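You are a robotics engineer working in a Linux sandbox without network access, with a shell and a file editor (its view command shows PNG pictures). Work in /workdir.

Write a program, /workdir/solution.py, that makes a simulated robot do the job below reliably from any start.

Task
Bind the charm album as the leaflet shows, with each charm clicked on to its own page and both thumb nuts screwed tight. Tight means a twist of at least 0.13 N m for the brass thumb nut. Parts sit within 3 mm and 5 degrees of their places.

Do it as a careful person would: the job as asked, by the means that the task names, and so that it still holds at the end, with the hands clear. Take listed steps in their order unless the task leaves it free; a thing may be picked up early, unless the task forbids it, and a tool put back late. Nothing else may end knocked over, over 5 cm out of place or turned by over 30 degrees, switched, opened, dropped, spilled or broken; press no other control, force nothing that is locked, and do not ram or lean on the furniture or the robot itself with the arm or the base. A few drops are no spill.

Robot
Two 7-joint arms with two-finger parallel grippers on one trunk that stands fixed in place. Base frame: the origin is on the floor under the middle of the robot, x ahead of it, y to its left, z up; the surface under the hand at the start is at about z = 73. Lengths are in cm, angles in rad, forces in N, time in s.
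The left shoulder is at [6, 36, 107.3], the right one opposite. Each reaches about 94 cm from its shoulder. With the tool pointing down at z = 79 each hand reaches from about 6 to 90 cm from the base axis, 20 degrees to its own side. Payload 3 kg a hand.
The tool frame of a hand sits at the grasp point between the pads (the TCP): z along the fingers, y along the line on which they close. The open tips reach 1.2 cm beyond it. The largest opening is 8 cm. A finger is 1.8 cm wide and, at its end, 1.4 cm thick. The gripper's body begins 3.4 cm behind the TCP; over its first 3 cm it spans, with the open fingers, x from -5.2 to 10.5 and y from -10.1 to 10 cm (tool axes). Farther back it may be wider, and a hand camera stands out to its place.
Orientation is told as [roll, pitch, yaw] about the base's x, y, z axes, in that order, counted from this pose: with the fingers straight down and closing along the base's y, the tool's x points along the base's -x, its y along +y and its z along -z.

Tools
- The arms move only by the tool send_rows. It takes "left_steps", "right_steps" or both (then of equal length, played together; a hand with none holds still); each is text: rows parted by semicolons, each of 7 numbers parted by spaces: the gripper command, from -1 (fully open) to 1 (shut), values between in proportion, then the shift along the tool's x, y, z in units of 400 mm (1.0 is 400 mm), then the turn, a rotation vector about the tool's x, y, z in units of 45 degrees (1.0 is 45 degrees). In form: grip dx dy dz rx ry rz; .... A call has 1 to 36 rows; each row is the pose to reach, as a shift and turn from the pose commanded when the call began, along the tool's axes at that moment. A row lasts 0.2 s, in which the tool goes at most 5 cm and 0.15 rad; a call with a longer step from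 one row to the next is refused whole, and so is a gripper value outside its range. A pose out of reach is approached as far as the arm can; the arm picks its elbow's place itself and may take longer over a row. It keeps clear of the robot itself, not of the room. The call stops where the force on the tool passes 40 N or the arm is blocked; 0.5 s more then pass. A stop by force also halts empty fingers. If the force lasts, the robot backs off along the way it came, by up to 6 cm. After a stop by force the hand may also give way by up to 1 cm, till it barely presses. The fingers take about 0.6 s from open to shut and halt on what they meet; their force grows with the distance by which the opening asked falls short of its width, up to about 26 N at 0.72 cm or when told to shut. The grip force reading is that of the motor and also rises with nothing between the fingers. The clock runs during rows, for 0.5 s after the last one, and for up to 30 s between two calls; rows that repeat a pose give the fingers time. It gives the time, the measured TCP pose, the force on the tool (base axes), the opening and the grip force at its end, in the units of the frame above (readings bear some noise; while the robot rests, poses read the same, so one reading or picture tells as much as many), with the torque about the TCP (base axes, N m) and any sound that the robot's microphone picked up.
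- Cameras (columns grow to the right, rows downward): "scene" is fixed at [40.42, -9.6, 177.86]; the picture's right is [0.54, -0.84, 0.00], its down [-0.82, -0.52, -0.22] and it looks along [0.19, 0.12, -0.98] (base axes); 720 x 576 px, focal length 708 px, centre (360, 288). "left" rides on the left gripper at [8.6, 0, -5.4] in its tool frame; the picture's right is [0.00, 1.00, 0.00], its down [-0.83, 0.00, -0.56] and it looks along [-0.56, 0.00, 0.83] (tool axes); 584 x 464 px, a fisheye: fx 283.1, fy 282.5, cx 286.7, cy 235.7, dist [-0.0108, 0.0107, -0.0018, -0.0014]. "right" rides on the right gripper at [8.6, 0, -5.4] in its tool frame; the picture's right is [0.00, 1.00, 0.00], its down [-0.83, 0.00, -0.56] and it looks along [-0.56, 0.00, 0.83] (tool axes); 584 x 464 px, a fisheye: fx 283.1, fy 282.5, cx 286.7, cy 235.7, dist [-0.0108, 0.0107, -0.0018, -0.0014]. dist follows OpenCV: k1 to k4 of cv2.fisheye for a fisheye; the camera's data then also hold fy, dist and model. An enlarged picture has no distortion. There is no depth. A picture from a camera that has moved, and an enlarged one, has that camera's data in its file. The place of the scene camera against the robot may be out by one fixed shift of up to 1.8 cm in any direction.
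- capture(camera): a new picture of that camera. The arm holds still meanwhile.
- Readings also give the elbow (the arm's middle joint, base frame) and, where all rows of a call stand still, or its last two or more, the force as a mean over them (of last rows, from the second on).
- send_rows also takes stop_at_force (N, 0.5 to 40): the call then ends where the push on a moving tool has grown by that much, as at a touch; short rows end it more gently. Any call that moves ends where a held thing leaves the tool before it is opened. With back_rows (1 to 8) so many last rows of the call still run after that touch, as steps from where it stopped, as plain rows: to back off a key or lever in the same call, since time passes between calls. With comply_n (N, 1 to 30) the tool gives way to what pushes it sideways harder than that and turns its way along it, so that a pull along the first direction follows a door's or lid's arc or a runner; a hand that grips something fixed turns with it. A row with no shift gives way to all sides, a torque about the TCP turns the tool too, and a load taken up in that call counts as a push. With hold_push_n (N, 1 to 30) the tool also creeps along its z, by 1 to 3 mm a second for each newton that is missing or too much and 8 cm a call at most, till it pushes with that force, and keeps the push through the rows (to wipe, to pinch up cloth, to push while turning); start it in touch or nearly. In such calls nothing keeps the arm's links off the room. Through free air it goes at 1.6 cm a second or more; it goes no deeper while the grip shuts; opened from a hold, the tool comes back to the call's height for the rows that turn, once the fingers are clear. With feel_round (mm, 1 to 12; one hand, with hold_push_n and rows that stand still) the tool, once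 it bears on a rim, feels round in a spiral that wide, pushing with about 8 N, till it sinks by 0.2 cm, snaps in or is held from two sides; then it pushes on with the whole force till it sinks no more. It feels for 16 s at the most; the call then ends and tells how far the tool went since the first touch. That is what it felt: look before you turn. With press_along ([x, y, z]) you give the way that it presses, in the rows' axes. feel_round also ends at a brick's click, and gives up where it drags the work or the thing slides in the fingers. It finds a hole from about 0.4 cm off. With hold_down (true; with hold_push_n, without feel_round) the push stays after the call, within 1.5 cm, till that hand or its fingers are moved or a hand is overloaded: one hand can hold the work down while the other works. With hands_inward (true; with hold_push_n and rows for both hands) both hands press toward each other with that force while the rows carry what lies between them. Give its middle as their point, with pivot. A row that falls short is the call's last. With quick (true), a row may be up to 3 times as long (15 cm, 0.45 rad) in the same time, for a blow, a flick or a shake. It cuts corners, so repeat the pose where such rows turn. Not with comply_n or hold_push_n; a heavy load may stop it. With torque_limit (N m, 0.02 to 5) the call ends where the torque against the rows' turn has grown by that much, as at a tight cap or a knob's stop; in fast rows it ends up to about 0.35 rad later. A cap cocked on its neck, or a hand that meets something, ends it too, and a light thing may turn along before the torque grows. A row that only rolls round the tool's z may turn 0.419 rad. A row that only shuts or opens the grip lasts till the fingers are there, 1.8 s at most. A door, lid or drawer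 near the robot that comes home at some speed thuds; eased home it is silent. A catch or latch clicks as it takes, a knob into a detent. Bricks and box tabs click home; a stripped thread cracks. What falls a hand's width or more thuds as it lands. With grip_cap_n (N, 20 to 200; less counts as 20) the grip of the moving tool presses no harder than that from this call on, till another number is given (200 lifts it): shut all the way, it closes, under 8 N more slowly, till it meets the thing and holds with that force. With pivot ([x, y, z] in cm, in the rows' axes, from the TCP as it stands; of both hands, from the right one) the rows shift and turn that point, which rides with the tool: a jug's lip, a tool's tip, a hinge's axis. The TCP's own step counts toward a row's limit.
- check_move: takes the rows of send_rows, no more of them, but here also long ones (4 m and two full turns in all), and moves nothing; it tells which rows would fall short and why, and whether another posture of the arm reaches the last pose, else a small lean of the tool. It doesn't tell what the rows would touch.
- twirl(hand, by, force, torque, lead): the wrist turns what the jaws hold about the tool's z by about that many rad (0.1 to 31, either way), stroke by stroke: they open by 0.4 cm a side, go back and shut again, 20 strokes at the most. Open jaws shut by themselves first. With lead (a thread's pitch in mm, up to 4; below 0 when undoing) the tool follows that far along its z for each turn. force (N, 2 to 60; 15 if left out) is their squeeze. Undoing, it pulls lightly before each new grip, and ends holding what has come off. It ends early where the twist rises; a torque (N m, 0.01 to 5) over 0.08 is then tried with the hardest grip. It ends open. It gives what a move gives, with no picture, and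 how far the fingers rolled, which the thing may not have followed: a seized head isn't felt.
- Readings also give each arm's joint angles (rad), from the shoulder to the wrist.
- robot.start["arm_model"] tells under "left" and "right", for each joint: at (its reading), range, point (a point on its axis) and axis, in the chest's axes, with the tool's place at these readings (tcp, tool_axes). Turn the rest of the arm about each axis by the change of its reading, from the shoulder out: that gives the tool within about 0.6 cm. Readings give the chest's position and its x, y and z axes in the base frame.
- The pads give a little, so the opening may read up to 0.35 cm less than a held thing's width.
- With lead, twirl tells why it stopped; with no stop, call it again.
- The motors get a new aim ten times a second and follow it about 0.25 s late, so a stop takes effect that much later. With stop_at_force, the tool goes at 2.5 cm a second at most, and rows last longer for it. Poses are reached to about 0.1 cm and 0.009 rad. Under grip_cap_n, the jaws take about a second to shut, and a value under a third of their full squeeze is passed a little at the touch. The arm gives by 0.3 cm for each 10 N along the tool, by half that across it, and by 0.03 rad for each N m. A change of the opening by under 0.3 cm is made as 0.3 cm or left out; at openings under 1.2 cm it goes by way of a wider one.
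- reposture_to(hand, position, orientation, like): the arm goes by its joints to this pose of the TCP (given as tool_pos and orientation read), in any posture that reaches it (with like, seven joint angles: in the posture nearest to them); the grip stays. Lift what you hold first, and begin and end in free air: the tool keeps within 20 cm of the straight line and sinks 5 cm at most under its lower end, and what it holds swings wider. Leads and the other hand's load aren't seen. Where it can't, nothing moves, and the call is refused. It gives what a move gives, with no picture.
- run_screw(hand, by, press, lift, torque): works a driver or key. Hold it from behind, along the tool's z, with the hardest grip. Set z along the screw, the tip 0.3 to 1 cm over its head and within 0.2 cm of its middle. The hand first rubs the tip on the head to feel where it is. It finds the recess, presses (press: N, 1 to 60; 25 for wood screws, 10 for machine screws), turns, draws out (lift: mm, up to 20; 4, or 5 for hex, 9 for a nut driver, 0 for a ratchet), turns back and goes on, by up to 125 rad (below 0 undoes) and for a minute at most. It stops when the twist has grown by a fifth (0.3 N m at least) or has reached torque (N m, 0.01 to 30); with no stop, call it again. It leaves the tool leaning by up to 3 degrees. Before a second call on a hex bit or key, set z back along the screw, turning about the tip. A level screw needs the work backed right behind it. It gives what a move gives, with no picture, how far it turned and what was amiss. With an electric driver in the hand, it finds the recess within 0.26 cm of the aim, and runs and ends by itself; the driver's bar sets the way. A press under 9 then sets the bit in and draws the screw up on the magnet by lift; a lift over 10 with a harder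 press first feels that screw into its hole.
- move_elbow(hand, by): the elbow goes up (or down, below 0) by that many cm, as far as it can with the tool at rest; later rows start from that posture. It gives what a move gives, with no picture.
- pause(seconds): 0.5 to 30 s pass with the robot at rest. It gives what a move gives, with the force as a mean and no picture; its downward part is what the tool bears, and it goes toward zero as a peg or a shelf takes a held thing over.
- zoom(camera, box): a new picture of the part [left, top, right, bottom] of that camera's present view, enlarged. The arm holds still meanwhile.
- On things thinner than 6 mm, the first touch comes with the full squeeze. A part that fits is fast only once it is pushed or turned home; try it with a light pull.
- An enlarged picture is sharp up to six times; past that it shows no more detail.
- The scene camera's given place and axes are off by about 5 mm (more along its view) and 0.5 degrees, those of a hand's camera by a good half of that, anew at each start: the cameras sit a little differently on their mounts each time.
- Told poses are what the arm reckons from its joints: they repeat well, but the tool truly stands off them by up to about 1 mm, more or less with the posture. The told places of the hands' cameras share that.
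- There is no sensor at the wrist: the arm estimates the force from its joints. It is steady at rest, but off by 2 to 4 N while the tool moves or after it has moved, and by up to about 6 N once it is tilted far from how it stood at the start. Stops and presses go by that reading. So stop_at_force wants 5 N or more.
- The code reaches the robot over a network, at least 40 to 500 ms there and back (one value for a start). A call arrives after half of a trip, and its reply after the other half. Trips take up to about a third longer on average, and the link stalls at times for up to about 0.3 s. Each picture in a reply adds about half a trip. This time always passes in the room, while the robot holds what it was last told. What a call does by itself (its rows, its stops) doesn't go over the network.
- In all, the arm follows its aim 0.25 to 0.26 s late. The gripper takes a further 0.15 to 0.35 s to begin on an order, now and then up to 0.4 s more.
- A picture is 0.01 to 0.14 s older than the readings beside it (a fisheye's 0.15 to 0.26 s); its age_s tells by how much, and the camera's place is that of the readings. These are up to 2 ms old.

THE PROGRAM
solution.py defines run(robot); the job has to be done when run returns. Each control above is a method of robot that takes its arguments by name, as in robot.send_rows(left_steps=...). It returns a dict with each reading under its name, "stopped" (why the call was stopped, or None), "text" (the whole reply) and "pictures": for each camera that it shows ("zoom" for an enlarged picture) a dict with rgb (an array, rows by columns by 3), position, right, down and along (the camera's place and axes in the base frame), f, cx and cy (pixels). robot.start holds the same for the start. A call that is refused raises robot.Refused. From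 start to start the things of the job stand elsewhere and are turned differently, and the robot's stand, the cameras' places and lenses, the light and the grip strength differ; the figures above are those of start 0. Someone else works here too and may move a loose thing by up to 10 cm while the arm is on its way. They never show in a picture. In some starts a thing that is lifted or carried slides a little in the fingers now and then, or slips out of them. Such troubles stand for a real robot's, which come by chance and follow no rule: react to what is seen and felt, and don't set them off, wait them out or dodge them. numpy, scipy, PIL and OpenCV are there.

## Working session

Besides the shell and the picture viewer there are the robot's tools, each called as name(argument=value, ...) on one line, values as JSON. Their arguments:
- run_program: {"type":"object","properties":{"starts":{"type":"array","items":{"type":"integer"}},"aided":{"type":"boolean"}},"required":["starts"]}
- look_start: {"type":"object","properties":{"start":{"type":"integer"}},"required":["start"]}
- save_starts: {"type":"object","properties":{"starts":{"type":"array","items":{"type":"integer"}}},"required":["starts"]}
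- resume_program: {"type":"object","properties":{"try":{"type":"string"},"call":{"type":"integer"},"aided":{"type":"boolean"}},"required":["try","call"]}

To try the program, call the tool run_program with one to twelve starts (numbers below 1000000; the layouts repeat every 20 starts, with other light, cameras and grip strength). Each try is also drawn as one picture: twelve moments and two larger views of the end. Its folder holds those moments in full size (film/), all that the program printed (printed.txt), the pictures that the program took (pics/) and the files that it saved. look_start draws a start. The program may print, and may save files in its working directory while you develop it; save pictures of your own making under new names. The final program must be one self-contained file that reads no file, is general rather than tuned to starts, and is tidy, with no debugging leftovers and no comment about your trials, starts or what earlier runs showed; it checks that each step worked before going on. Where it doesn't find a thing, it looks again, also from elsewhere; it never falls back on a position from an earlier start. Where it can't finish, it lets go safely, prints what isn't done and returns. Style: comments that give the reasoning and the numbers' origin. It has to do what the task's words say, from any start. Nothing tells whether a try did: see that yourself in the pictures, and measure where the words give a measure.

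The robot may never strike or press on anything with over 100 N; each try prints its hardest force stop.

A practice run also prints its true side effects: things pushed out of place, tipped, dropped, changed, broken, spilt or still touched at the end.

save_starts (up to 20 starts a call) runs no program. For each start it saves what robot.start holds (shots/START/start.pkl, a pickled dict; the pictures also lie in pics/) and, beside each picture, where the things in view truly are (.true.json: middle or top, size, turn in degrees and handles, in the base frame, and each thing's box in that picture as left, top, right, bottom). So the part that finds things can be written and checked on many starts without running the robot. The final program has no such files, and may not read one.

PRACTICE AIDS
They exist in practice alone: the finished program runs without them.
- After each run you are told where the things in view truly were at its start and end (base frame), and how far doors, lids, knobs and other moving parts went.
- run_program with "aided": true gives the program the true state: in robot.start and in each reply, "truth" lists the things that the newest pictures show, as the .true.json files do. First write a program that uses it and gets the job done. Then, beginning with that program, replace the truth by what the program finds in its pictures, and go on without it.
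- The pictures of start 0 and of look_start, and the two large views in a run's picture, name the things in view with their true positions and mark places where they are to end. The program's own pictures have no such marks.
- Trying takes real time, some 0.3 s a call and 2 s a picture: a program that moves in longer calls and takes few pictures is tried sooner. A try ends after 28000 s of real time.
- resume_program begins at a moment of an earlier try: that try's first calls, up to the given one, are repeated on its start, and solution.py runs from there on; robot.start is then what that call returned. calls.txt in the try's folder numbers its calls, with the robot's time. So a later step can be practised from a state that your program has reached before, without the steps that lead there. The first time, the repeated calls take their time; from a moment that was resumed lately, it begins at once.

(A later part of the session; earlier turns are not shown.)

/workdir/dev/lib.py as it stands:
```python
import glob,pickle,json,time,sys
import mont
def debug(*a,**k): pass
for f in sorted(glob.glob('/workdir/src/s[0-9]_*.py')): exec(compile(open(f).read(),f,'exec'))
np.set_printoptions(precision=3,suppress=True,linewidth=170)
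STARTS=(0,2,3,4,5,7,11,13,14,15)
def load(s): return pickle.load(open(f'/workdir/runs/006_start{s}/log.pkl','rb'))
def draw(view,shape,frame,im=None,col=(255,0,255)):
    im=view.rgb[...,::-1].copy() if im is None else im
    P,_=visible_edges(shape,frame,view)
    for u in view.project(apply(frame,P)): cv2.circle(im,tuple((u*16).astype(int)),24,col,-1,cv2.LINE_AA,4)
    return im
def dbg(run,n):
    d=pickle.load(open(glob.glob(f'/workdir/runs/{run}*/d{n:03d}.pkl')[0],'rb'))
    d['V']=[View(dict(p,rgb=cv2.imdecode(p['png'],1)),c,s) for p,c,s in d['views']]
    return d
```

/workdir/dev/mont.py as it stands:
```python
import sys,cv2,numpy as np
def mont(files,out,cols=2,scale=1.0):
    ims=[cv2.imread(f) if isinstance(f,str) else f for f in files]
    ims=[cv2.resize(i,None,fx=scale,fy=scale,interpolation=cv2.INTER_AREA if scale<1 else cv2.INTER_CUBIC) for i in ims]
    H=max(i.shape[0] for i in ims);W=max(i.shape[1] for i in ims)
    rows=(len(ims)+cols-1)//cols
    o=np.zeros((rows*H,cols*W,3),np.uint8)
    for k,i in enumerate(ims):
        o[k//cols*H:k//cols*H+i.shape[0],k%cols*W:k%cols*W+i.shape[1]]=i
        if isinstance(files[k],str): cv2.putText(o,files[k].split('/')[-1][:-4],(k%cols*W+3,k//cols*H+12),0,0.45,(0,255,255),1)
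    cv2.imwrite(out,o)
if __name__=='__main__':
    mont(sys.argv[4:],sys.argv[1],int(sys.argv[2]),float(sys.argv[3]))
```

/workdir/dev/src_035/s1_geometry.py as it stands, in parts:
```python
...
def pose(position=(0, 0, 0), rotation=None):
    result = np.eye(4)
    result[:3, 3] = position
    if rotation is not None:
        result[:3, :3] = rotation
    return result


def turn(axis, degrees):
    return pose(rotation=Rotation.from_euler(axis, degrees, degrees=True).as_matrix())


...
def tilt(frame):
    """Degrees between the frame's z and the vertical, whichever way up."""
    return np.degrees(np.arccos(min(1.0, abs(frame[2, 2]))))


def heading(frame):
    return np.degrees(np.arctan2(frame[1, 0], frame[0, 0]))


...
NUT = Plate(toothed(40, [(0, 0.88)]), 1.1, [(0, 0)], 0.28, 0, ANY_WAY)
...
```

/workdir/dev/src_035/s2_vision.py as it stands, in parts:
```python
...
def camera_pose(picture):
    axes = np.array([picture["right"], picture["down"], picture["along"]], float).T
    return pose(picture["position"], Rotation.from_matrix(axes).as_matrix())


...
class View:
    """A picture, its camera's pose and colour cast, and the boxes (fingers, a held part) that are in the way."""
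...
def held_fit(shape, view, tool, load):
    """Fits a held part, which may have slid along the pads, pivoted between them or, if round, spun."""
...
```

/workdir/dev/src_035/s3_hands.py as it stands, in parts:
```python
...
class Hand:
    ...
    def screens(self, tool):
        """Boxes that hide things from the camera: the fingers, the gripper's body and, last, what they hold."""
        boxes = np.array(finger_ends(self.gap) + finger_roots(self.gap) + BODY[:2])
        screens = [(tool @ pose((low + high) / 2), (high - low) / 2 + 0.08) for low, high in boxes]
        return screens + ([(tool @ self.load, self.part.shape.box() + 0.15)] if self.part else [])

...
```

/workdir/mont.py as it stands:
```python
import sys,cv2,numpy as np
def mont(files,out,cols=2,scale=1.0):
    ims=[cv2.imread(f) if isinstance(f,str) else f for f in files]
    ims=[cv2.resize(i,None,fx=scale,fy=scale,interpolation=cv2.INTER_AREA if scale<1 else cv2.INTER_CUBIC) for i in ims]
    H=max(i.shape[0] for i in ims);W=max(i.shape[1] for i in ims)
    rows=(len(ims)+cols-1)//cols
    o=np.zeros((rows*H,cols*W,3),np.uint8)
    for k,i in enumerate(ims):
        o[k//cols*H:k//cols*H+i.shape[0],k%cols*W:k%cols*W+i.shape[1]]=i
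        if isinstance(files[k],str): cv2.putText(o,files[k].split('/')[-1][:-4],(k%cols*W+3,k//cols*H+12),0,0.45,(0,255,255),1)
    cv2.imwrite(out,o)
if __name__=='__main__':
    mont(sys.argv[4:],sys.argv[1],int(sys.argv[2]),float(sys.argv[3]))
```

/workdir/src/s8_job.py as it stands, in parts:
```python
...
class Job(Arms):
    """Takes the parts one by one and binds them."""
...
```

resume_program(try="040_start8234", call=352)

```text
start 8234: the program ran to its end; ended at 616 s after 14 calls; force stops 0; side effects: alb nut is still touched; picture: runs/043_start8234/film.png
truly, at the start (base frame, cm): spine strip middle [72.1, 32.7, 74.2], turned -60.0 degrees; blue tag page middle [74.0, -28.0, 75.5], turned -90.0 degrees; spine strip middle [55.4, 32.9, 74.2], turned -126.0 degrees; yellow tag page middle [64.5, 12.0, 75.5], turned -90.0 degrees; spine strip middle [49.8, -2.6, 74.5], turned 97.0 degrees; green tag page middle [55.0, -28.0, 75.5], turned -90.0 degrees; spine strip middle [62.5, 1.2, 74.5], turned 90.0 degrees; pink tag page middle [74.0, 12.0, 75.5], turned -90.0 degrees; spine strip middle [48.0, -21.4, 74.3], turned 151.0 degrees; black album cover middle [64.5, -28.0, 75.5], turned -90.0 degrees; gold ring charm middle [74.4, 25.1, 74.5], turned -26.0 degrees; purple flower charm middle [73.0, -37.4, 74.5], turned 72.0 degrees; white hexagon charm middle [49.7, 2.8, 74.5], turned 87.0 degrees; teal sun charm middle [68.9, 19.3, 74.5], turned -156.0 degrees; red cog charm middle [73.0, -46.4, 74.5], turned 137.0 degrees; brass thumb nut middle [77.5, -14.7, 74.6], turned 39.0 degrees
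truly, at the end (base frame, cm): spine strip middle [66.0, -2.7, 79.8], turned -89.0 degrees; blue tag page middle [66.2, -8.0, 77.4], turned -88.0 degrees; spine strip middle [66.0, -2.7, 80.9], turned -89.0 degrees; yellow tag page middle [66.1, -8.0, 78.5], turned -89.0 degrees; spine strip middle [66.1, -2.7, 77.6], turned 91.0 degrees; green tag page middle [66.1, -8.0, 79.5], turned -89.0 degrees; spine strip middle [66.1, -2.7, 76.6], turned 91.0 degrees; pink tag page middle [66.1, -8.0, 80.6], turned -89.0 degrees; spine strip middle [66.1, -2.7, 78.7], turned -90.0 degrees; black album cover middle [66.0, -8.0, 81.7], turned -90.0 degrees; red cog charm middle [66.0, -10.4, 82.0], turned 161.0 degrees; brass thumb nut middle [77.5, -14.7, 74.6], turned 39.0 degrees; brass thumb nut middle [64.1, -2.7, 82.8], turned -91.0 degrees; album back cover middle [66.1, -8.0, 79.0], turned -90.0 degrees; album project board middle [64.0, -8.0, 74.0], turned -90.0 degrees; album leaflet middle [94.6, -9.6, 86.3], turned -91.0 degrees
.63 82.19] 0.0 now [64.1  -2.65 83.62] [1.1, 2.3, -1.3]
    599.0 stopped in row 10 (right hand): the force on the tool changed by as much as was asked; the commanded pose now lies on the row's line, as far along as the tool got None [0.3, 1.6, 0.7] [-0.17, 0.29, -0.04] [64.13, -2.61, 82.29]
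 599      peck [0. 0.] [0.01 0.02] 0.1 0.37 -0.4 [0.3 1.6 0.7]
    601.4 stopped in row 9 (right hand): the force on the tool changed by as much as was asked; the commanded pose now lies on the row's line, as far along as the tool got None [0.4, 2.3, -0.5] [-0.3, 0.35, -0.18] [64.23, -2.58, 82.36]
 601      peck [0.15 0.  ] [-0.04  0.05] 0.17 0.37 -0.4 [ 0.4  2.3 -0.5]
    603.8 stopped in row 9 (right hand): the force on the tool changed by as much as was asked; the commanded pose now lies on the row's line, as far along as the tool got None [1.1, 2.7, 0.9] [-0.38, 0.15, -0.17] [64.07, -2.56, 82.3]
 603      peck [-0.15  0.  ] [0.1  0.07] 0.11 0.37 -0.4 [1.1 2.7 0.9]
    606.1 stopped in row 8 (right hand): the force on the tool changed by as much as was asked; the commanded pose now lies on the row's line, as far along as the tool got None [0.0, 0.3, 0.0] [-0.22, -0.05, -0.21] [64.18, -2.53, 82.3]
 606      peck [0.08 0.13] [-0.02 -0.03] 0.11 0.37 -0.4 [0.  0.3 0. ]
    608.5 stopped in row 9 (right hand): the force on the tool changed by as much as was asked; the commanded pose now lies on the row's line, as far along as the tool got None [0.5, 2.1, 1.1] [-0.34, -0.12, -0.08] [64.13, -2.64, 82.29]
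 608      peck [-0.08 -0.13] [0.08 0.12] 0.1 0.37 -0.4 [0.5 2.1 1.1]
    610.9 stopped in row 9 (right hand): the force on the tool changed by as much as was asked; the commanded pose now lies on the row's line, as far along as the tool got None [2.3, 1.0, 0.2] [-0.34, 0.11, -0.12] [64.09, -2.52, 82.29]
 610      peck [-0.08  0.13] [ 0.04 -0.02] 0.1 0.37 -0.4 [2.3 1.  0.2]
    613.5 stopped in row 9 (right hand): the force on the tool changed by as much as was asked; the commanded pose now lies on the row's line, as far along as the tool got None [1.4, 1.6, 1.3] [-0.16, 0.16, -0.1] [64.16, -2.64, 82.32]
 613      peck [ 0.08 -0.13] [-0.04  0.12] 0.13 0.37 -0.4 [1.4 1.6 1.3]
the thumb nut doesn't go on
 613 d002 held thumb nut 0.97 [ 0.15 -0.01  0.84] [ 0.01 -0.    0.01 -0.2  -0.16 -0.  ] 1.69 30.8
    615.2 None None [0.0, 2.0, -1.7] [-0.18, 0.13, -0.13] [64.19, -2.68, 83.85]
 615 d003 held thumb nut 0.98 [ 0.16 -0.01  0.84] [ 0.01 -0.01  0.   -0.17  0.06 -0.  ] 1.69 31.2
```

```bash
cd /workdir; grep -n "def held_fit" -A32 src/*.py | cut -d- -f3-; grep -n "def facing" -A28 src/*.py | cut -d- -f3-; sed -n 105,150p src/s5_plan.py; P=runs/040_start8234/pics; python3 mont.py v/a.png 4 0.62 $P/439_zoom.png $P/441_zoom.png $P/444_zoom.png $P/452_zoom.png $P/454_zoom.png $P/456_zoom.png $P/460_zoom.png $P/462_zoom.png $P/464_zoom.png $P/468_zoom.png runs/040_start8234/film/10_631s.png runs/040_start8234/film/11_761s.png
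```

```text
src/s2_vision.py:246:def held_fit(shape, view, tool, load):
    """Fits a held part, which may have slid along the pads, pivoted between them or, if round, spun."""
    pivot = pose((0, 0, load[2, 3]))
    loads = [pivot @ turn("y", angle) @ inv(pivot) @ load for angle in span(15, 2.5 if shape is PAGE else 7.5)]
    if shape.period and len(shape.holes) == 1:
        loads = [one @ turn("z", yaw) for one in loads for yaw in span(shape.period / 2, 6)]
    # So near the camera a shift changes the whole look, so each is tried as a pose of its own.
    frames = [tool @ pose(shift) @ one for shift in grid(span(0.9, 0.15), [0], span(0.45, 0.15)) for one in loads]
    # A pose that turns a face away has fewer edges to get wrong, which must not count in its favour.
    count = len(visible_edges(shape, tool @ load, view)[0]) + 1
    frame, share = locate(shape, [view], frames, STILL, np.array([0.3, 0.3, 0.2, 0.1, 0.1, 0.3]), 0.08, 4, tool @ load,
                          lambda frame: 0.7 * min(1.0, len(visible_edges(shape, frame, view)[0]) / count))
    return inv(tool) @ frame, share


def spins(shape, frame, step=0.3):
    """The pose turned about its own z in steps that move the rim by step cm at most."""
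    if not shape.period:
        return [frame]
    count = int(np.ceil(np.radians(shape.period) * shape.radius / step)) + 1
    return [frame @ turn("z", shape.period * k / count) for k in range(count)]


def any_way_up(shape, position, step):
    """Poses with the part's axis anywhere from upright to level, some 10 degrees apart, and spun about it."""
    spun = np.array(spins(shape, np.eye(4), step))
    frames = []
    for lean in range(0, 91, 10):
        count = max(1, round(36 * np.sin(np.radians(lean))))
        frames += [pose(position) @ turn("z", way) @ turn("y", lean) @ spun for way in np.arange(count) * 360 / count]
    frames = np.concatenate(frames)
    # Nothing here is high enough to prop a part's end more than 2 cm over its middle.
    return frames[np.abs(frames[:, 2, :3] @ shape.solid.T).max(1) < 2.3]
src/s6_survey.py:96:def facing(part, frame, views, greys):
    """A part's pose, but turned over if it is a charm and the views show that its z is on its back."""
    votes = 0.0
    for view in views if part.page else ():
        eye = apply(inv(frame), view.camera[:3, 3])
        spots = apply(frame, at_height(polar(0.7, np.arange(0, 360, 15)), np.sign(eye[2]) * part.shape.thick / 2))
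        shown = view.shows(spots)
        if abs(eye[2]) > 0.15 * norm(eye) and shown.mean() > 0.4:
            hue, saturation, _ = (sample(tone, view.project(spots[shown])[None]) for tone in view.tones(greys))
            # In light or shade wood has hue 61 to 64 and saturation 0.5 to 0.7; gold, the nearest, 69 and 0.7 up.
            bare = np.mean((np.abs(hue - 62) < 5.5) & (np.abs(saturation - 0.58) < 0.2)) > 0.4
            votes += eye[2] / norm(eye) * (-1 if bare else 1)
    return frame if votes >= 0 else frame @ turn("x", 180)


def fit_loose(bench, part, views, place, reach, close=False):
    """Fits a part within reach (cm) of a place: lying flat on the board or the table, or else any way up.

    Gives its pose, the share of its edge that fits, the share of its face that has its colour, and
    whether it is the flat fit.
    """
    shape = part.shape
    around = place + shape.radius * np.vstack([np.eye(3), -np.eye(3)])
    views = sorted((view for view in views if view.shows(around).mean() > 0.6),
                   key=lambda view: norm(view.camera[:2, 3] - place[:2]))[:2]
    if not views:
        return None, 0.0, 0.0, False
    masks = [[coloured(view, colour, bench.greys()) for colour in part.colours] for view in views]

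                      for hand in hands if hand.reaches(grasp.tool)]
    return sorted(found, key=lambda grasp: grasp.cost)


def entry(part):
    """How high over its seat a part is when it first meets the posts or the pin."""
    return PIN_HEIGHT if part.page else POST_HEIGHT - part.seat[2, 3] + part.shape.thick / 2


def placing(part, hand, load, width, seat, terrain):
    """The best way to bring a held part to its seat, or None.

    Gives the cost, the tool's pose with the part on the seat, and how far over that the hand has to let
    go because its body would meet the posts. Once past their ledge, a strip or a page slides down by
    itself; a charm or a nut has to be brought all the way.
    """
    shape = part.shape
    most = np.clip(entry(part) - LEDGE - 0.4, 0.65, 2.2) if len(shape.holes) > 1 else 0.0
    if shape is NUT and (tilt(load) > 3 or norm(load[:2, 3]) > 0.2):
        return None
    if shape is PAGE and abs(apply(inv(load), (0, 0, 0.4))[0] - SPINE_X) > 1.2:
        return None
    # Seen edge on by the hand's camera, under 14 degrees at its 10 cm, a part can't be measured.
    if abs((inv(load) @ hand.mount)[2, 3]) < 2.5:
        return None
    options = []
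    for spin in np.arange(0, 360, shape.period or 15):
        tool = seat @ turn("z", spin) @ inv(load if load[2, 2] < 0 or shape.sided else load @ turn("x", 180))
        if tool[2, 2] > -0.7 or abs(tool[2, 1]) > 0.15 or not hand.reaches(tool):
            continue
        short = max(0.0, terrain.lift(tool, width, RELEASE))
        if short <= most:
            turning = apart(hand.tool, tool)[1] / 60 if hand.part else 0.0
            options.append((strain(hand, tool) + short + terrain.crowding(tool) + turning, tool, short))
    return min(options, key=lambda option: option[0], default=None)


def levelling(load):
    """The best lean at which to let a held part go over the board, and its tilt then.

    Beyond 24 degrees one way the hand's camera would meet the board, beyond 40 the other way its back.
    """
    options = [(lean, tilt(leant(0, lean) @ load)) for lean in range(-24, 41, 2)]
    return min(options, key=lambda option: option[1] + option[0] ** 2 / 200)
```

View /workdir/v/a.png

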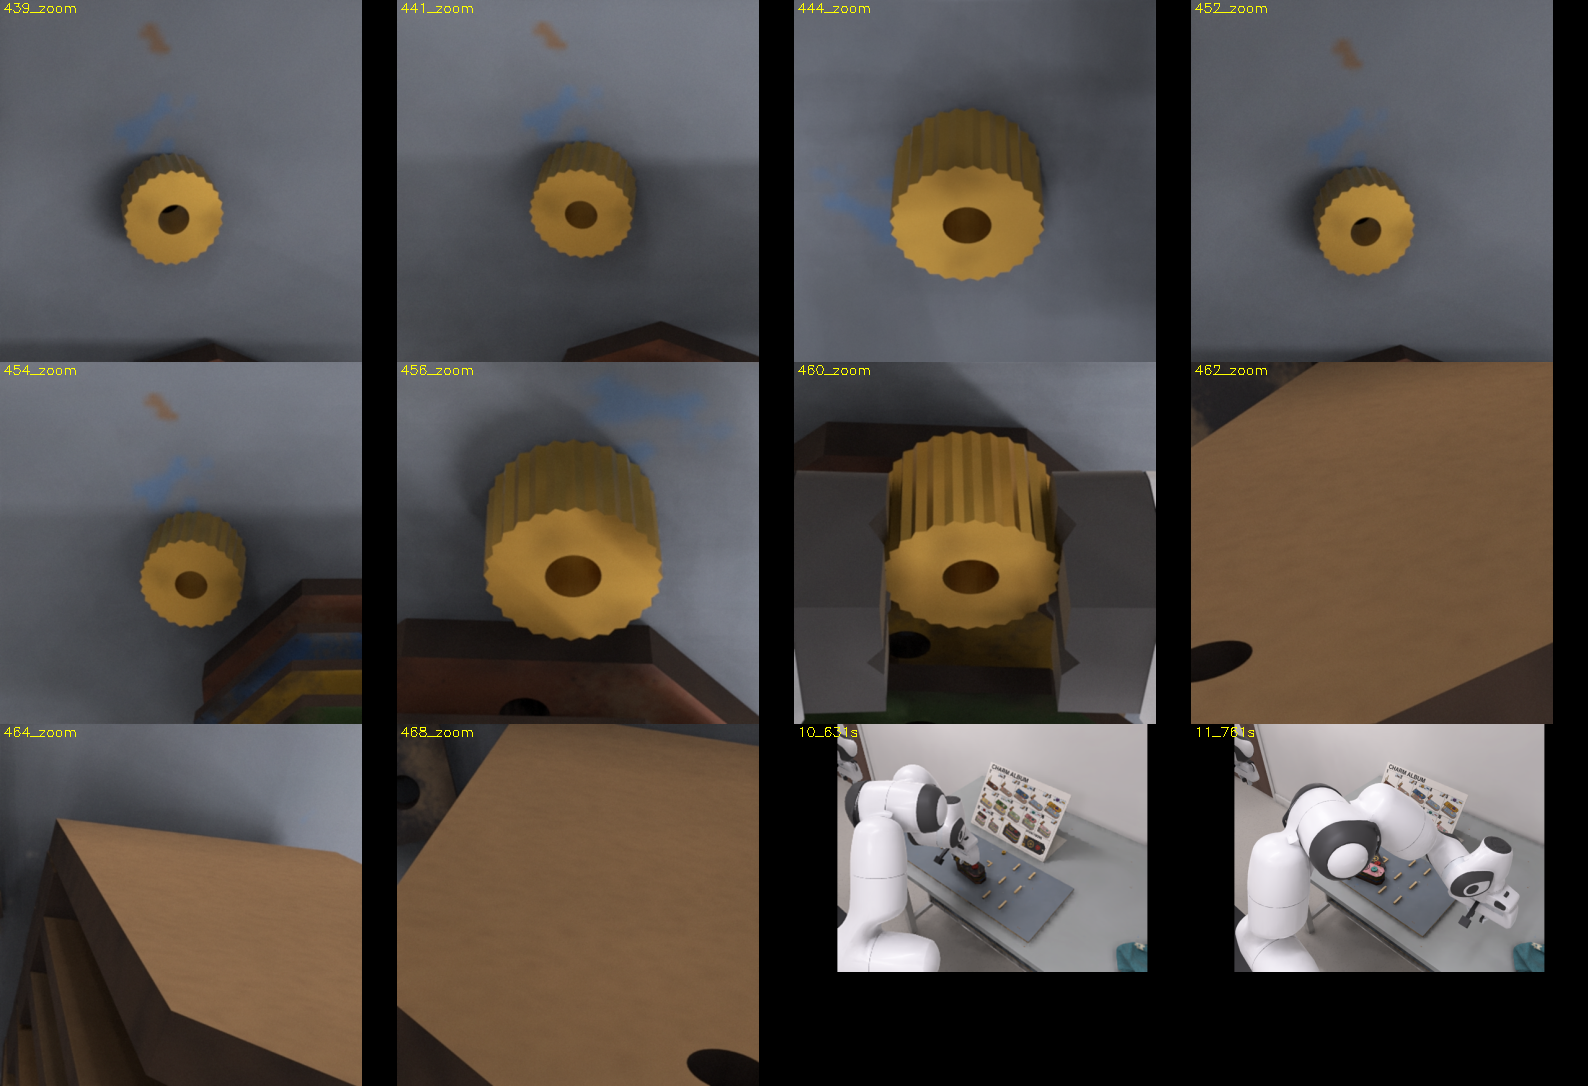

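```bash
cd /workdir/dev; cat > r8234b.py <<'EOF'
from lib import *
class R: start=pickle.load(open('/workdir/shots/8234/start.pkl','rb'))
J=Job(R); h=J.hands[1]; told=h.mount.copy()
S=pickle.load(open('state_8234.pkl','rb')); vars(h).update(S['hands'][1]); h.gap=1.73
def pic(k):
    f=f'/workdir/runs/040_start8234/pics/{k}_zoom.png'; p=json.load(open(f[:-3]+'json')); p['rgb']=cv2.imread(f)[...,::-1].copy()
    h.tool=camera_pose(p)@inv(told); return View(p,h.tool@h.mount,h.screens(h.tool),h.cast)
print(NUT.period, NUT.radius)
for flip in (180,0):
  for yaw in (0,4,9,13,20,27,45,90,130,200):
    load=pose((0,0,0.9))@turn('x',flip)@turn('z',yaw); out=[]
    for k in (389,395):
        v=pic(k); load,share=held_fit(NUT,v,h.tool,load); out+=[round(share,2),load[:3,3].copy(),round(tilt(h.tool@load),1)]
    print(flip,yaw,*out)
for k in (385,389,391,393,395,407,409): pic(k); print(k,h.tool[:3,3],heading(h.tool))
EOF
python3 r8234b.py
```

```text
0 0.8800000000000001
180 0 0.93 [ 0.103 -0.014  0.866] 0.4 0.93 [ 0.126 -0.016  0.855] 0.3
180 4 0.92 [ 0.1   -0.011  0.869] 0.3 0.92 [ 0.112 -0.014  0.865] 0.0
180 9 0.93 [ 0.103 -0.014  0.867] 0.4 0.91 [ 0.126 -0.016  0.856] 0.3
180 13 0.92 [ 0.099 -0.011  0.869] 0.4 0.9 [ 0.12  -0.015  0.86 ] 0.1
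180 20 0.97 [ 0.103 -0.011  0.867] 0.4 0.97 [ 0.139 -0.015  0.848] 0.2
180 27 0.93 [ 0.103 -0.014  0.867] 0.4 0.91 [ 0.126 -0.016  0.856] 0.3
180 45 0.93 [ 0.103 -0.014  0.866] 0.4 0.93 [ 0.126 -0.016  0.855] 0.3
180 90 0.93 [ 0.103 -0.014  0.866] 0.4 0.93 [ 0.126 -0.016  0.855] 0.3
180 130 0.92 [ 0.1   -0.011  0.869] 0.3 0.9 [ 0.118 -0.014  0.861] 0.1
180 200 0.97 [ 0.103 -0.011  0.867] 0.4 0.97 [ 0.139 -0.015  0.848] 0.2
0 0 0.93 [ 0.103 -0.014  0.866] 0.4 0.91 [ 0.126 -0.016  0.856] 0.3
0 4 0.95 [ 0.111 -0.011  0.861] 0.3 0.98 [ 0.144 -0.013  0.844] 0.2
0 9 0.93 [ 0.103 -0.014  0.866] 0.4 0.91 [ 0.125 -0.015  0.856] 0.3
0 13 0.95 [ 0.111 -0.011  0.861] 0.3 0.98 [ 0.145 -0.014  0.843] 0.2
0 20 0.95 [ 0.114 -0.008  0.859] 0.6 0.97 [ 0.156 -0.012  0.836] 0.3
0 27 0.93 [ 0.103 -0.014  0.867] 0.4 0.91 [ 0.125 -0.015  0.856] 0.3
0 45 0.93 [ 0.103 -0.014  0.866] 0.4 0.91 [ 0.126 -0.016  0.856] 0.3
0 90 0.93 [ 0.103 -0.014  0.866] 0.4 0.91 [ 0.126 -0.016  0.856] 0.3
0 130 0.95 [ 0.111 -0.011  0.861] 0.3 0.98 [ 0.144 -0.014  0.844] 0.2
0 200 0.95 [ 0.114 -0.008  0.859] 0.6 0.97 [ 0.156 -0.012  0.836] 0.3
385 [56.45  -7.99  79.079] -149.82902952063588
389 [56.54  -8.045 78.121] -149.8535302964937
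391 [69.633  0.167 85.926] -149.8447546942909
393 [75.601 -1.864 85.901] -150.20145733198163
395 [64.103 -2.728 83.635] -149.7339405437666
407 [69.56   0.137 85.907] -149.74899092294137
409 [75.556 -1.803 85.956] -149.70808673166113
```

```bash
cd /workdir; sed -n 1,125p src/s2_vision.py; grep -n "^def grid" -A6 src/s1*; grep -n "^def span" -A6 src/s1*; grep -n "^def at_height" -A6 src/s1*; grep -n "^PAGE\|^STACK\|^SPINE" -A3 src/s1* src/s4*; cat dev/sub.py
```

```text
# --------------------------------------------------------------------------- pictures and edge fits

def camera_pose(picture):
    axes = np.array([picture["right"], picture["down"], picture["along"]], float).T
    return pose(picture["position"], Rotation.from_matrix(axes).as_matrix())


def pixels(lens, points):
    """Where points, given in the camera's frame, fall in its picture."""
    flat = points[..., :2] / np.maximum(points[..., 2:], 1e-3)
    if "dist" in lens:
        off = np.maximum(norm(points[..., :2], axis=-1, keepdims=True), 1e-9)
        angle = np.arctan2(off, points[..., 2:])
        bent = angle * (1 + sum(k * angle ** (2 * i + 2) for i, k in enumerate(lens["dist"])))
        flat = points[..., :2] / off * bent
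    return flat * [lens["f"], lens.get("fy", lens["f"])] + [lens["cx"] - 0.5, lens["cy"] - 0.5]


def sample(image, places):
    return cv2.remap(image, places.astype(np.float32), None, cv2.INTER_LINEAR,
                     borderMode=cv2.BORDER_REPLICATE)


def behind_box(eye, points, frame, half):
    """Which points a box (its pose and half sizes) hides from the eye."""
    start, ends = apply(inv(frame), eye), apply(inv(frame), points)
    rays = ends - start
    rays[np.abs(rays) < 1e-9] = 1e-9
    a, b = (-np.asarray(half) - start) / rays, (np.asarray(half) - start) / rays
    enter, leave = np.minimum(a, b).max(-1), np.maximum(a, b).min(-1)
    return (enter < leave) & (enter < 1) & (leave > 0)


class View:
    """A picture, its camera's pose and colour cast, and the boxes (fingers, a held part) that are in the way."""

    def __init__(self, picture, camera, screens=(), cast=None):
        self.picture, self.camera, self.screens, self.cast = picture, camera, list(screens), cast
        self.rgb = picture["rgb"]
        self.cache = {}

    def project(self, points):
        return pixels(self.picture, apply(inv(self.camera), points))

    def shows(self, points, border=3):
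        places = self.project(points)
        seen = ((places > border) & (places < np.array(self.rgb.shape[1::-1]) - border)).all(-1)
        for frame, half in self.screens:
            seen &= ~behind_box(self.camera[:3, 3], points, frame, half)
        return seen

    def scale(self, point):
        """Pixels to the cm at that point."""
        return self.picture["f"] / max(apply(inv(self.camera), point)[2], 1.0)

    def blurred(self, sigma):
        sigma = round(max(sigma, 0.75) * 4) / 4
        if sigma not in self.cache:
            self.cache[sigma] = cv2.GaussianBlur(self.rgb.astype(np.float32), (0, 0), sigma)
        return self.cache[sigma], sigma

    def grey(self, greys):
        """The colour that most of those points show."""
        image, greys = self.blurred(1)[0] + 1, greys[self.shows(greys)]
        return np.median(sample(image, self.project(greys)[None]) if len(greys) > 20 else image, (0, 1))

    def tones(self, greys):
        """Hue, saturation and lightness against that grey. A close picture shows too little of it for the cast."""
        if "tones" not in self.cache:
            image, grey = self.blurred(1)[0] + 1, self.grey(greys)
            red, green, blue = np.moveaxis(np.log(image / (grey if self.cast is None else self.cast)), 2, 0)
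            x, y = red - green, (red + green) / 2 - blue
            self.cache["tones"] = np.degrees(np.arctan2(y, x)), np.hypot(x, y), (image / grey).mean(2)
        return self.cache["tones"]

    def nearness(self, shrink):
        """For 8 directions, how near (0 to 100) each place of the shrunk picture is to such an edge."""
        if ("near", shrink) not in self.cache:
            # Edges are traced at twice the size, so that a hole's or a tooth's still come apart.
            fine = min(1.0, 2 * shrink)
            small = cv2.resize(self.rgb.astype(np.float32), None, fx=fine, fy=fine,
                               interpolation=cv2.INTER_AREA)
            small = cv2.GaussianBlur(small, (0, 0), 0.8)
            dx, dy = cv2.Sobel(small, cv2.CV_32F, 1, 0), cv2.Sobel(small, cv2.CV_32F, 0, 1)
            best = (dx ** 2 + dy ** 2).argmax(2)[..., None]
            dx, dy = (np.take_along_axis(d, best, 2)[..., 0] for d in (dx, dy))
            edge = cv2.Canny(dx.astype(np.int16), dy.astype(np.int16), 16, 32, L2gradient=True) > 0
            direction = np.degrees(np.arctan2(dx, -dy))
            maps = []
            for k in range(8):
                such = edge & (np.abs(wrap(direction - k * 22.5, 180)) < 22.5)
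                away = cv2.distanceTransform((~such).astype(np.uint8), cv2.DIST_L2, 3)
                near = np.clip(1 - away * shrink / fine / 2.5, 0, 1) * 100
                maps.append(cv2.resize(near, None, fx=shrink / fine, fy=shrink / fine,
                                       interpolation=cv2.INTER_AREA).astype(np.uint8))
            self.cache["near", shrink] = np.array(maps)
        return self.cache["near", shrink]

    def trace(self, points, tangents, reach):
        """Seeks an edge within reach (cm) across each tangent.

        Gives the normal (camera frame) of the plane through the camera and the edge found, so that
        its product with a point is the miss in cm, and whether there was an edge at all.
        """
        places = self.project(points)
        along = self.project(points + 0.01 * tangents) - places
        along /= norm(along, axis=1, keepdims=True) + 1e-12
        across = along[:, ::-1] * [1, -1]
        width = max(2.5, reach * self.scale(points.mean(0)))
        image, sigma = self.blurred(width / 8)
        offsets = np.linspace(-width, width, 25)
        step = offsets[1] - offsets[0]
        line = places[:, None] + across[:, None] * offsets[:, None]
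        slope = np.zeros((len(points), len(offsets), 3), np.float32)
        for aside in (-1, 0, 1):
            there = line + aside * sigma * along[:, None]
            slope += sample(image, there + sigma * across[:, None])
            slope -= sample(image, there - sigma * across[:, None])
        slope = norm(slope, axis=2) / 3
        before, middle, after = slope[:, :-2], slope[:, 1:-1], slope[:, 2:]
        # A change under 6 grey levels is grain or the soft edge of a shadow.
        peak = (middle > before) & (middle >= after) & (middle > 6)
        liking = peak * np.sqrt(middle) * np.exp(-1.5 * (offsets[1:-1] / width) ** 2)
82:def grid(*axes):
83-    return np.stack(np.meshgrid(*axes, indexing="ij"), -1).reshape(-1, len(axes)).astype(float)
84-
85-
86-def span(reach, step):
87-    count = int(round(reach / step))
88-    return np.arange(-count, count + 1) * step
86:def span(reach, step):
87-    count = int(round(reach / step))
88-    return np.arange(-count, count + 1) * step
89-
90-
91-# --------------------------------------------------------------------------- shapes
92-
120:def at_height(flat, height=0.0):
121-    return np.c_[flat, np.full(len(flat), height)]
122-
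123-
124-class Plate:
125-    """A flat part: an outline with round holes, given a thickness. The origin is its middle.
126-
src/s1_geometry.py:165:SPINE_X, POST_Y, PIN_X = -5.3, 2.0, 2.4
src/s1_geometry.py-166-POST_RADIUS, POST_TIP_RADIUS, POST_HEIGHT = 0.25, 0.15, 6.35
src/s1_geometry.py-167-PIN_WIDTH, PIN_HEIGHT = 0.5, 0.65
src/s1_geometry.py-168-# The posts' thread ends in a small ledge this far under their tips, on which a hole can catch.
--
src/s1_geometry.py:171:PAGE = Plate([(-6.2, -2.9), (4.7, -2.9), (6.2, -1.4), (6.2, 1.4), (4.7, 2.9), (-6.2, 2.9)], 0.3,
src/s1_geometry.py-172-             [(SPINE_X, -POST_Y), (SPINE_X, POST_Y), (5.3, 0)], 0.3, 360, [(90, -SPINE_X)], grid([90], (3, 0, -3)),
src/s1_geometry.py-173-             sided=True, spacing=0.3)
src/s1_geometry.py-174-STRIP = Plate([(-0.9, -2.9), (0.9, -2.9), (0.9, 2.9), (-0.9, 2.9)], 0.8,
--
src/s4_bench.py:28:STACK = len(LEAVES) * LEAF
src/s4_bench.py-29-# A nut slips this far on to its post before the thread takes it.
src/s4_bench.py-30-NUT_ENTRY = 0.37
src/s4_bench.py-31-RAILS = {colour: pose((*place, RAILS_Z + PAGE.thick / 2)) for colour, place, *_ in LEAVES}
def sub(path,a,b):
    import glob
    path=glob.glob('/workdir/src/%s*.py'%path)[0] if not path.startswith('/') else path
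    s=open(path).read(); assert s.count(a)==1,(path,a,s.count(a)); open(path,'w').write(s.replace(a,b))
```

```bash
cd /workdir; cat dev/mock.py
```

```text
"""Kinematic mock with a painter's renderer, for logic tests only."""
from p1 import *
import lib,os,traceback
RGB={'wood':(196,160,112),'brass':(205,160,60),'purple':(130,95,165),'white':(235,235,232),'teal':(60,150,150),'red':(165,40,35),'blue':(75,125,185),'yellow':(225,180,50),'green':(105,145,70),'pink':(235,165,170),'black':(58,55,52)}
GREY=(120,126,132)
class Mock:
    class Refused(Exception): pass
    def __init__(s,n,seed=0,slip=0.0,slide=0.0,tele=False,frames=None):
        s.start=pickle.load(open(f'/workdir/shots/{n}/start.pkl','rb')); s.w=bench_from(truth(n),n); s.rng=np.random.default_rng(seed)
        for p,f in zip(s.w.parts,pickle.load(open('frames.pkl','rb')).get(n,[])):
            f=upright(f) if p.shape is NUT else f
            if p.page and tilt(f)>70: f=f if f[:2,2]@(f-s.w.board)[:2,3]>0 else f@turn('x',180)
            elif p.page: f=upright(f)
            if p.shape is not PAGE: p.frame=f if tilt(f)>5 else levelled(f,s.w.floor(f[:3,3])+p.shape.thick/2)
        for p in s.w.parts:
            if p.frame is None:
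                while True:
                    f=s.w.board@pose((s.rng.uniform(-36,36),s.rng.uniform(-14,10),BOARD_Z+p.shape.thick/2)); t=s.w.terrain()
                    if t.sunk(apply(f,at_height(polar(3.5,np.arange(0,360,15)))),t.wide)<0 and t.sunk(apply(f,STILL),t.wide)<0: p.frame=f; break
        if os.environ.get('FLIP'):
            for p in s.w.charms*(os.environ['FLIP']=='1')+s.w.nuts[:1]:
                if tilt(p.frame)<5: p.frame=p.frame@turn('x',180)
        s.H={h:Hand(s,h) for h in('left','right')}; s.t=0; s.slip,s.slide,s.tele=slip,slide,tele; s.events=[]; s.calls=0; s.ter=None; s.heard=None
        for h in s.H.values(): h.gap=8.; h.turned=0
    def ev(s,*a): s.events.append(a); print('      MOCK',round(s.t),*a)
    def terrain(s):
        if s.ter is None:
            s.ter=s.w.terrain(); s.ter.thin=cv2.erode(s.ter.heights,np.ones((3,3),np.uint8))
            full=s.w.fixtures; s.w.fixtures=lambda:full()[:-2]; s.ter.low=cv2.erode(s.w.terrain().heights,np.ones((3,3),np.uint8)); del s.w.fixtures
        return s.ter
    def reply(s,stopped=None,**k):
        r=dict(time=s.t,stopped=stopped,text='',**k)
        if s.heard: r['heard']=s.heard; s.heard=None
        for n,h in s.H.items():
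            r[n+'_tool_pos']=list(h.tool[:3,3]); r[n+'_orientation']=list(Rotation.from_matrix((h.tool@DOWN)[:3,:3]).as_euler('xyz')); r[n+'_finger_gap']=h.gap
            r[n+'_joint angles']=[0]*6+[np.radians(h.sign*h.wrist(h.tool.copy())[1]-45)]; r[n+'_wrist_force']=[0,0,0]; r[n+'_gripper_force']=0
        return r
    def on_posts(s,p,f):
        q=apply(inv(s.w.album)@f,at_height(p.shape.holes[:2]))[:,:2]
        return max(norm(PAGE.holes[:2]-x,axis=1).min() for x in q)
    def drop(s,h,wild=False):
        p=h.part; f=h.tool@h.load; h.part=None; w=s.w; low=apply(f,p.shape.solid)[:,2].min()-w.album[2,3]
        if getattr(p,'snapped',False):
            p.frame=f@turn('z',s.rng.uniform(-25,25)*(not hasattr(p,'spun'))*int(os.environ.get('SPIN',0))); p.bound=p.spun=True; s.ev('charm yaw',round(twisted(p.shape,p.page.frame@p.seat,p.frame),1))
        elif p.page is None and s.on_posts(p,f)<.2 and low<POST_HEIGHT+.1:
            p.frame=levelled(f,f[2,3] if p.shape is NUT and f[2,2]>0 else w.album[2,3]+w.stack()+p.shape.thick/2)@turn('x',180*(p.shape is NUT and f[2,2]<0)); p.bound=p.shape is not NUT
        else:
            if wild: f=pose((*s.rng.normal(0,1.2,2),0))@f@turn('z',s.rng.normal(0,25))
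            back=(p.page is not None or p.shape is NUT) and (f[2,2]<0 or wild and s.rng.random()<.4)
            f=levelled(f,0)@turn('x',180*back); t=s.terrain()
            for k in range(60):
                c=t.cells(apply(f,p.shape.solid)); z=t.heights[c[:,0],c[:,1]]
                if z.max()-np.percentile(z,35)<.05: break
                f=pose((*s.rng.normal(0,.2+k/20,2),0))@f
            p.frame=raised(f,z.max()+p.shape.thick/2)
            if not wild and low+w.album[2,3]-z.max()>1: s.ev('HIGH DROP',p.name)
        s.ter=None; return p
    def jaws(s,h,gap):
        if h.part:
            if gap>h.gap+.1: s.drop(h); h.gap=gap
            return
        if gap<h.gap:
            for o in s.H.values():
                if o.part and norm((o.tool@o.load-h.tool)[:3,3])<1.5:
                    h.part=o.part; h.load=inv(h.tool)@o.tool@o.load; o.part=None; h.gap=np.ptp(apply(h.load,h.part.shape.solid)[:,1])-.2; s.ev('handover',h.load[:3,3].round(2),h.load[2,2].round(2)); return
            for p in s.w.parts:
                if p.frame is None: continue
                q=apply(inv(h.tool),p.solid()); m=(abs(q[:,0])<.9)&(q[:,2]<1.2)&(q[:,2]>-.6)&(abs(q[:,1])<h.gap/2+.1)
                if m.sum()>2 and np.ptp(q[m,1])>max(gap,.5):
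                    if p.bound: s.ev('TOOK BOUND',p.name); p.bound=False
                    h.part=p; h.load=pose((0,-(q[m,1].max()+q[m,1].min())/2,0))@inv(h.tool)@p.frame; h.gap=np.ptp(q[m,1])-.08; p.frame=None; s.ter=None; return
        h.gap=gap
    def blocked(s,h,tool):
        t=s.terrain()
        d=max(t.sunk(apply(tool,finger_skin(h.gap+.1)),t.thin),t.sunk(apply(tool,skin(tuple(BODY),.8)),t.thin),t.sunk(apply(tool,skin(tuple(finger_roots(round(h.gap,1))),.4)),t.thin))
        if d>.05: return 'hand'
        if h.part:
            p=h.part; f=tool@h.load; P=apply(f,p.shape.solid); low=P[:,2].min()-s.w.album[2,3]
            if p.page and p.page.frame is not None and norm((f-p.page.frame@p.seat)[:2,3])<.13:
                return 'seat' if f[2,3]<(p.page.frame@p.seat)[2,3] else None
            e=9 if p.page else s.on_posts(p,f)
            if e<.5:
                if low<POST_HEIGHT and e>.12: return 'tips'
                if p.shape is NUT and f[2,2]>0: return 'seat' if low<POST_HEIGHT-NUT_ENTRY else None
                return 'seat' if low<s.w.stack() else None
            if t.sunk(P,t.thin)>.02: return 'part'
    def send_rows(s,left_steps=None,right_steps=None,stop_at_force=None):
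        h=s.H['left' if left_steps else 'right']; rows=np.array([r.split() for r in (left_steps or right_steps).split(';')],float); s.calls+=1
        assert len(rows)<=36 and abs(rows[:,0]).max()<=1.0001
        T=[h.tool]+[h.tool@twist(r[1:]*np.repeat([40,np.pi/4],3)) for r in rows]; s.t+=.75
        for a,b in zip(T,T[1:]):
            d,an=apart(a,b)
            if d>5.001 or np.radians(an)>.1501: raise s.Refused(f'long row {d} {an}')
        for r,a,b in zip(rows,T,T[1:]):
            s.t+=.2; g=(1-r[0])*4
            if abs(g-h.gap)>.05 and not(h.part and g<h.gap): s.jaws(h,g); s.t+=.6*(apart(a,b)[0]<1e-3)
            if b[2,2]>-.5: pass
            elif h.stretch(b)>72.5 or abs(h.wrist(b.copy())[1])>164: s.ev('OUT OF REACH',round(h.stretch(b),1),round(h.wrist(b.copy())[1]))
            d=apart(a,b)[0]; n=int(d/(.04 if stop_at_force else .8))+1; six=untwist(inv(a)@b); was=s.blocked(h,a)
            for k in range(1,n+1):
                t=a@twist(six*k/n); why=s.blocked(h,t)
                if why=='hand' and h.gap<.1 and not h.part and abs(t[2,3]-h.tool[2,3])<1e-3:
                    for p in s.w.loose():
                        if norm((p.frame-t)[:2,3])<p.shape.radius+2 and s.w.terrain([p]).sunk(apply(t,finger_skin(0)),s.w.terrain([p]).heights)<0:
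                            f=pose((T[-1]-t)[:3,3])@levelled(p.frame,0); p.frame=raised(f,s.w.floor(f[:3,3])+p.shape.thick/2); s.ter=None; s.ev('pushed',p.name); why=s.blocked(h,t); break
                if why and not(was and t[2,3]>=h.tool[2,3]-1e-3):
                    s.t+=.5
                    if why=='seat' and h.part.page and (stop_at_force or 0)>15: h.part.snapped=True; s.heard='snap'
                    if not stop_at_force or why=='hand': s.ev('HIT',why,h.part and h.part.name,apply(inv(s.w.board),t[:3,3]).round(1),stop_at_force)
                    return s.reply('force')
                h.tool=t
            if s.tele:
                for p in s.w.loose():
                    if norm(p.frame[:3,3]-h.tool[:3,3])<8 and s.tele:
                        f0=p.frame; p.frame=None; t=s.w.terrain()
                        for k in range(300):
                            f=levelled(pose((*polar(s.rng.uniform(5,10),[s.rng.uniform(0,360)])[0],0))@f0@turn('z',s.rng.normal(0,30)),s.w.board[2,3]+BOARD_Z+p.shape.thick/2)
                            if t.sunk(apply(f,p.shape.solid*(1.3,1.3,1))+UP*.05,t.wide)<0 and s.w.bears(p.shape,f): f0=f; break
                        p.frame=f0; s.ter=None; s.tele=False; s.ev('teleport',p.name)
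            if h.part and d>.9:
                if s.rng.random()<s.slip: p=s.drop(h,True); h.gap=0; s.ev('slip',p.name,apply(inv(s.w.board),p.frame[:3,3]).round(1)); return s.reply('left the tool')
                if s.rng.random()<s.slide: h.load=twist(np.r_[s.rng.normal(0,.2),0,.1,0,s.rng.normal(0,.06),0])@h.load; s.ev('slide',h.part.name)
        return s.reply()
    def pause(s,seconds): s.t+=seconds; return s.reply()
    def twirl(s,hand,by,force,torque,lead):
        h=s.H[hand]; s.calls+=1
        if h.part: s.drop(h)
        n=min(s.w.nuts,key=lambda n:apart(n.frame,h.tool)[0]); assert apart(n.frame,h.tool)[0]<1.3
        if s.slip and s.rng.random()<.15: h.gap=1.7; s.ev('broke off'); raise s.Refused('broke off')
        n=n; left=(n.frame[2,3]-.55-s.w.album[2,3]-s.w.stack())/.075*2*np.pi; a=min(by,left) if n.frame[2,2]>0 else by; n.frame=raised(n.frame,-a*.075/2/np.pi); s.ter=None
        h.tool=raised(h.tool,-a*lead/20/np.pi); h.gap=2.8; s.t+=3.4*a; n.bound=a<by
        return s.reply('torque asked for' if a<by else None,**{'fingers rolled':a,'strokes':4})
    def render(s,h,lens,size):
        C=h.tool@h.mount; im=np.full((size[1],size[0],3),(165,172,168),np.uint8); eye=C[:3,3]; items=[]; w=s.w
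        def poly(P,col):
            if 'dist' in lens: P=np.vstack([np.linspace(a,b,8,endpoint=False) for a,b in zip(P,np.roll(P,-1,0))])
            Q=apply(inv(C),P)
            if (Q[:,2]<.3).any():
                if (Q[:,2]<.3).all(): return
                o=[]
                for a,b in zip(Q,np.roll(Q,-1,0)):
                    if a[2]>=.3: o.append(a)
                    if (a[2]-.3)*(b[2]-.3)<0: o.append(a+(b-a)*(.3-a[2])/(b[2]-a[2]))
                Q=np.array(o)
            cv2.fillPoly(im,[np.clip(pixels(lens,Q)*16,-4e5,4e5).astype(np.int32)],tuple(int(c) for c in col),cv2.LINE_AA,4)
        def prism(f,cs,half,col,holes=(),bore=.3,back=None):
            e=apply(inv(f),eye); sg=1 if e[2]>0 else -1; col=np.array(col)
            for a,b in zip(cs,np.roll(cs,-1,0)):
                if np.cross(np.r_[b-a,0],np.r_[e[:2]-a,0])[2]<0: poly(apply(f,[(*a,-half),(*b,-half),(*b,half),(*a,half)]),col*.72)
            poly(apply(f,at_height(cs,sg*half)),back if back and sg<0 else col)
            for o in holes: poly(apply(f,at_height(o+polar(bore,np.arange(0,360,20)),sg*half)),col*.35)
        def box(f,lo,hi,col): lo,hi=np.array(lo,float),np.array(hi,float); prism(f@pose((0,0,(lo[2]+hi[2])/2)),block(lo[:2],hi[:2])[[0,2,3,1]],(hi[2]-lo[2])/2,col)
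        box(w.board,(*BOARD_LOW,TABLE_Z),(*BOARD_HIGH,BOARD_Z),GREY)
        L=w.leaflet@turn('x',60); box(L,(-21.2,0,-.05),(21.2,30.3,0),(235,232,220))
        for x in(-20.2,-12.1,-4,8.1,20.3): box(L,(x-.04,0,0),(x+.04,28,.001),(90,90,90))
        for y in(.7,9.4): box(L,(-20.2,y-.04,0),(20.3,y+.04,.001),(90,90,90))
        for r in RAILS.values(): items.append((w.board[2,3]+.2,lambda r=r:[box(w.board@r,(x-.4,-2.2,-1),(x+.4,2.2,-.15),RGB['wood']) for x in(3.8,-3.8)]))
        items.append((w.board[2,3]-.1,lambda:prism(raised(w.album,-.15),PAGE.corners,.15,(130,75,50))))
        parts=[(p,p.frame) for p in w.parts if p.frame is not None]+[(x.part,x.tool@x.load) for x in s.H.values() if x.part]
        for p,f in parts: items.append((f[2,3]+p.shape.thick/2,lambda p=p,f=f:prism(f,p.shape.corners,p.shape.thick/2,RGB[p.colour],p.shape.holes,back=p.page and RGB['wood'])))
        for o in PAGE.holes[:2]:
            for z in np.arange(.1,POST_HEIGHT,.15): items.append((w.album[2,3]+z+.1,lambda o=o,z=z:prism(w.album@pose((*o,min(z+.075,POST_HEIGHT-.075))),polar(.25 if z<6.1 else .15,np.arange(0,360,20)),.075,(250,210,110))))
        for lo,hi in finger_ends(h.gap)+finger_roots(h.gap): items.append((h.tool[2,3]-lo[2]-1.1,lambda lo=lo,hi=hi:box(h.tool,lo,hi,(35,35,38))))
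        for _,f in sorted(items,key=lambda i:i[0]): f()
        im=np.clip(cv2.GaussianBlur(im,(0,0),.8)+s.rng.normal(0,2,im.shape),0,255).astype(np.uint8)
        return dict(lens,rgb=im,position=C[:3,3],right=C[:3,0],down=C[:3,1],along=C[:3,2])
    def capture(s,camera):
        h=s.H[camera]; s.t+=.3; return dict(pictures={camera:s.render(h,{k:h.lens[k] for k in('f','fy','cx','cy','dist')},(584,464))})
    def zoom(s,camera,box):
        h=s.H[camera]; s.t+=.3; L=h.lens; l,t,r,b=box; assert r>l and b>t
        e=np.array([(x,y) for x in(l,(l+r)/2,r) for y in(t,(t+b)/2,b)],float); d=(e-(L['cx'],L['cy']))/L['f']; a=norm(d,axis=1,keepdims=True)+1e-9; q=d/a*np.tan(np.minimum(a,1.25))
        m=(q.max(0)+q.min(0))/2; f=584/np.ptp(q,axis=0).max()
        return dict(pictures={'zoom':s.render(h,dict(f=f,cx=292-f*m[0],cy=292-f*m[1]),(584,584))})
def trial(n,seed=0,verbose=True,**k):
    m=Mock(n,seed,**k); lib.Arms.calibrate=lambda self,hand,page:(setattr(page,'frame',levelled(page.frame,75.15)),True)[1]
    lib.fit_leaflet=lambda views,board:board@inv(m.w.board)@m.w.leaflet
    def dbgp(*a,view=None,shape=None,frame=None,**x):
        if verbose: print('%4d'%m.t,*[round(float(x),2) if isinstance(x,(float,np.floating)) else np.round(x,2) if isinstance(x,(tuple,np.ndarray)) else x for x in a])
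        if view is not None and verbose>1:
            vs=view if isinstance(view,list) else [view]; cv2.imwrite('/tmp/m_%04d_%s.jpg'%(m.t,a[0]),np.hstack([draw(v,shape,frame) if frame is not None else v.rgb[...,::-1] for v in vs]))
    lib.debug=dbgp; lib.change=lambda a,b:untwist(inv(a)@b)*(1,1,1,57.3,57.3,57.3); t0=time.process_time()
    try: lib.run(m)
    except Exception: traceback.print_exc(file=sys.stdout)
    if any(p.frame is not None and p.frame[2,2]<0 for p in m.w.charms): print('BACK UP')
    print('== start',n,'seed',seed,'robot time',round(m.t),'calls',m.calls,'cpu',round(time.process_time()-t0),'unbound',[p.name for p in m.w.parts if not p.bound],[e[0] for e in m.events],flush=True)
if __name__=='__main__':
    a=dict(x.split('=') for x in sys.argv[1:] if '=' in x)
    for n in [int(x) for x in sys.argv[1:] if '=' not in x]: trial(n,int(a.get('seed',0)),int(a.get('v',0)),slip=float(a.get('slip',0)),slide=float(a.get('slide',0)),tele=int(a.get('tele',0)))
```

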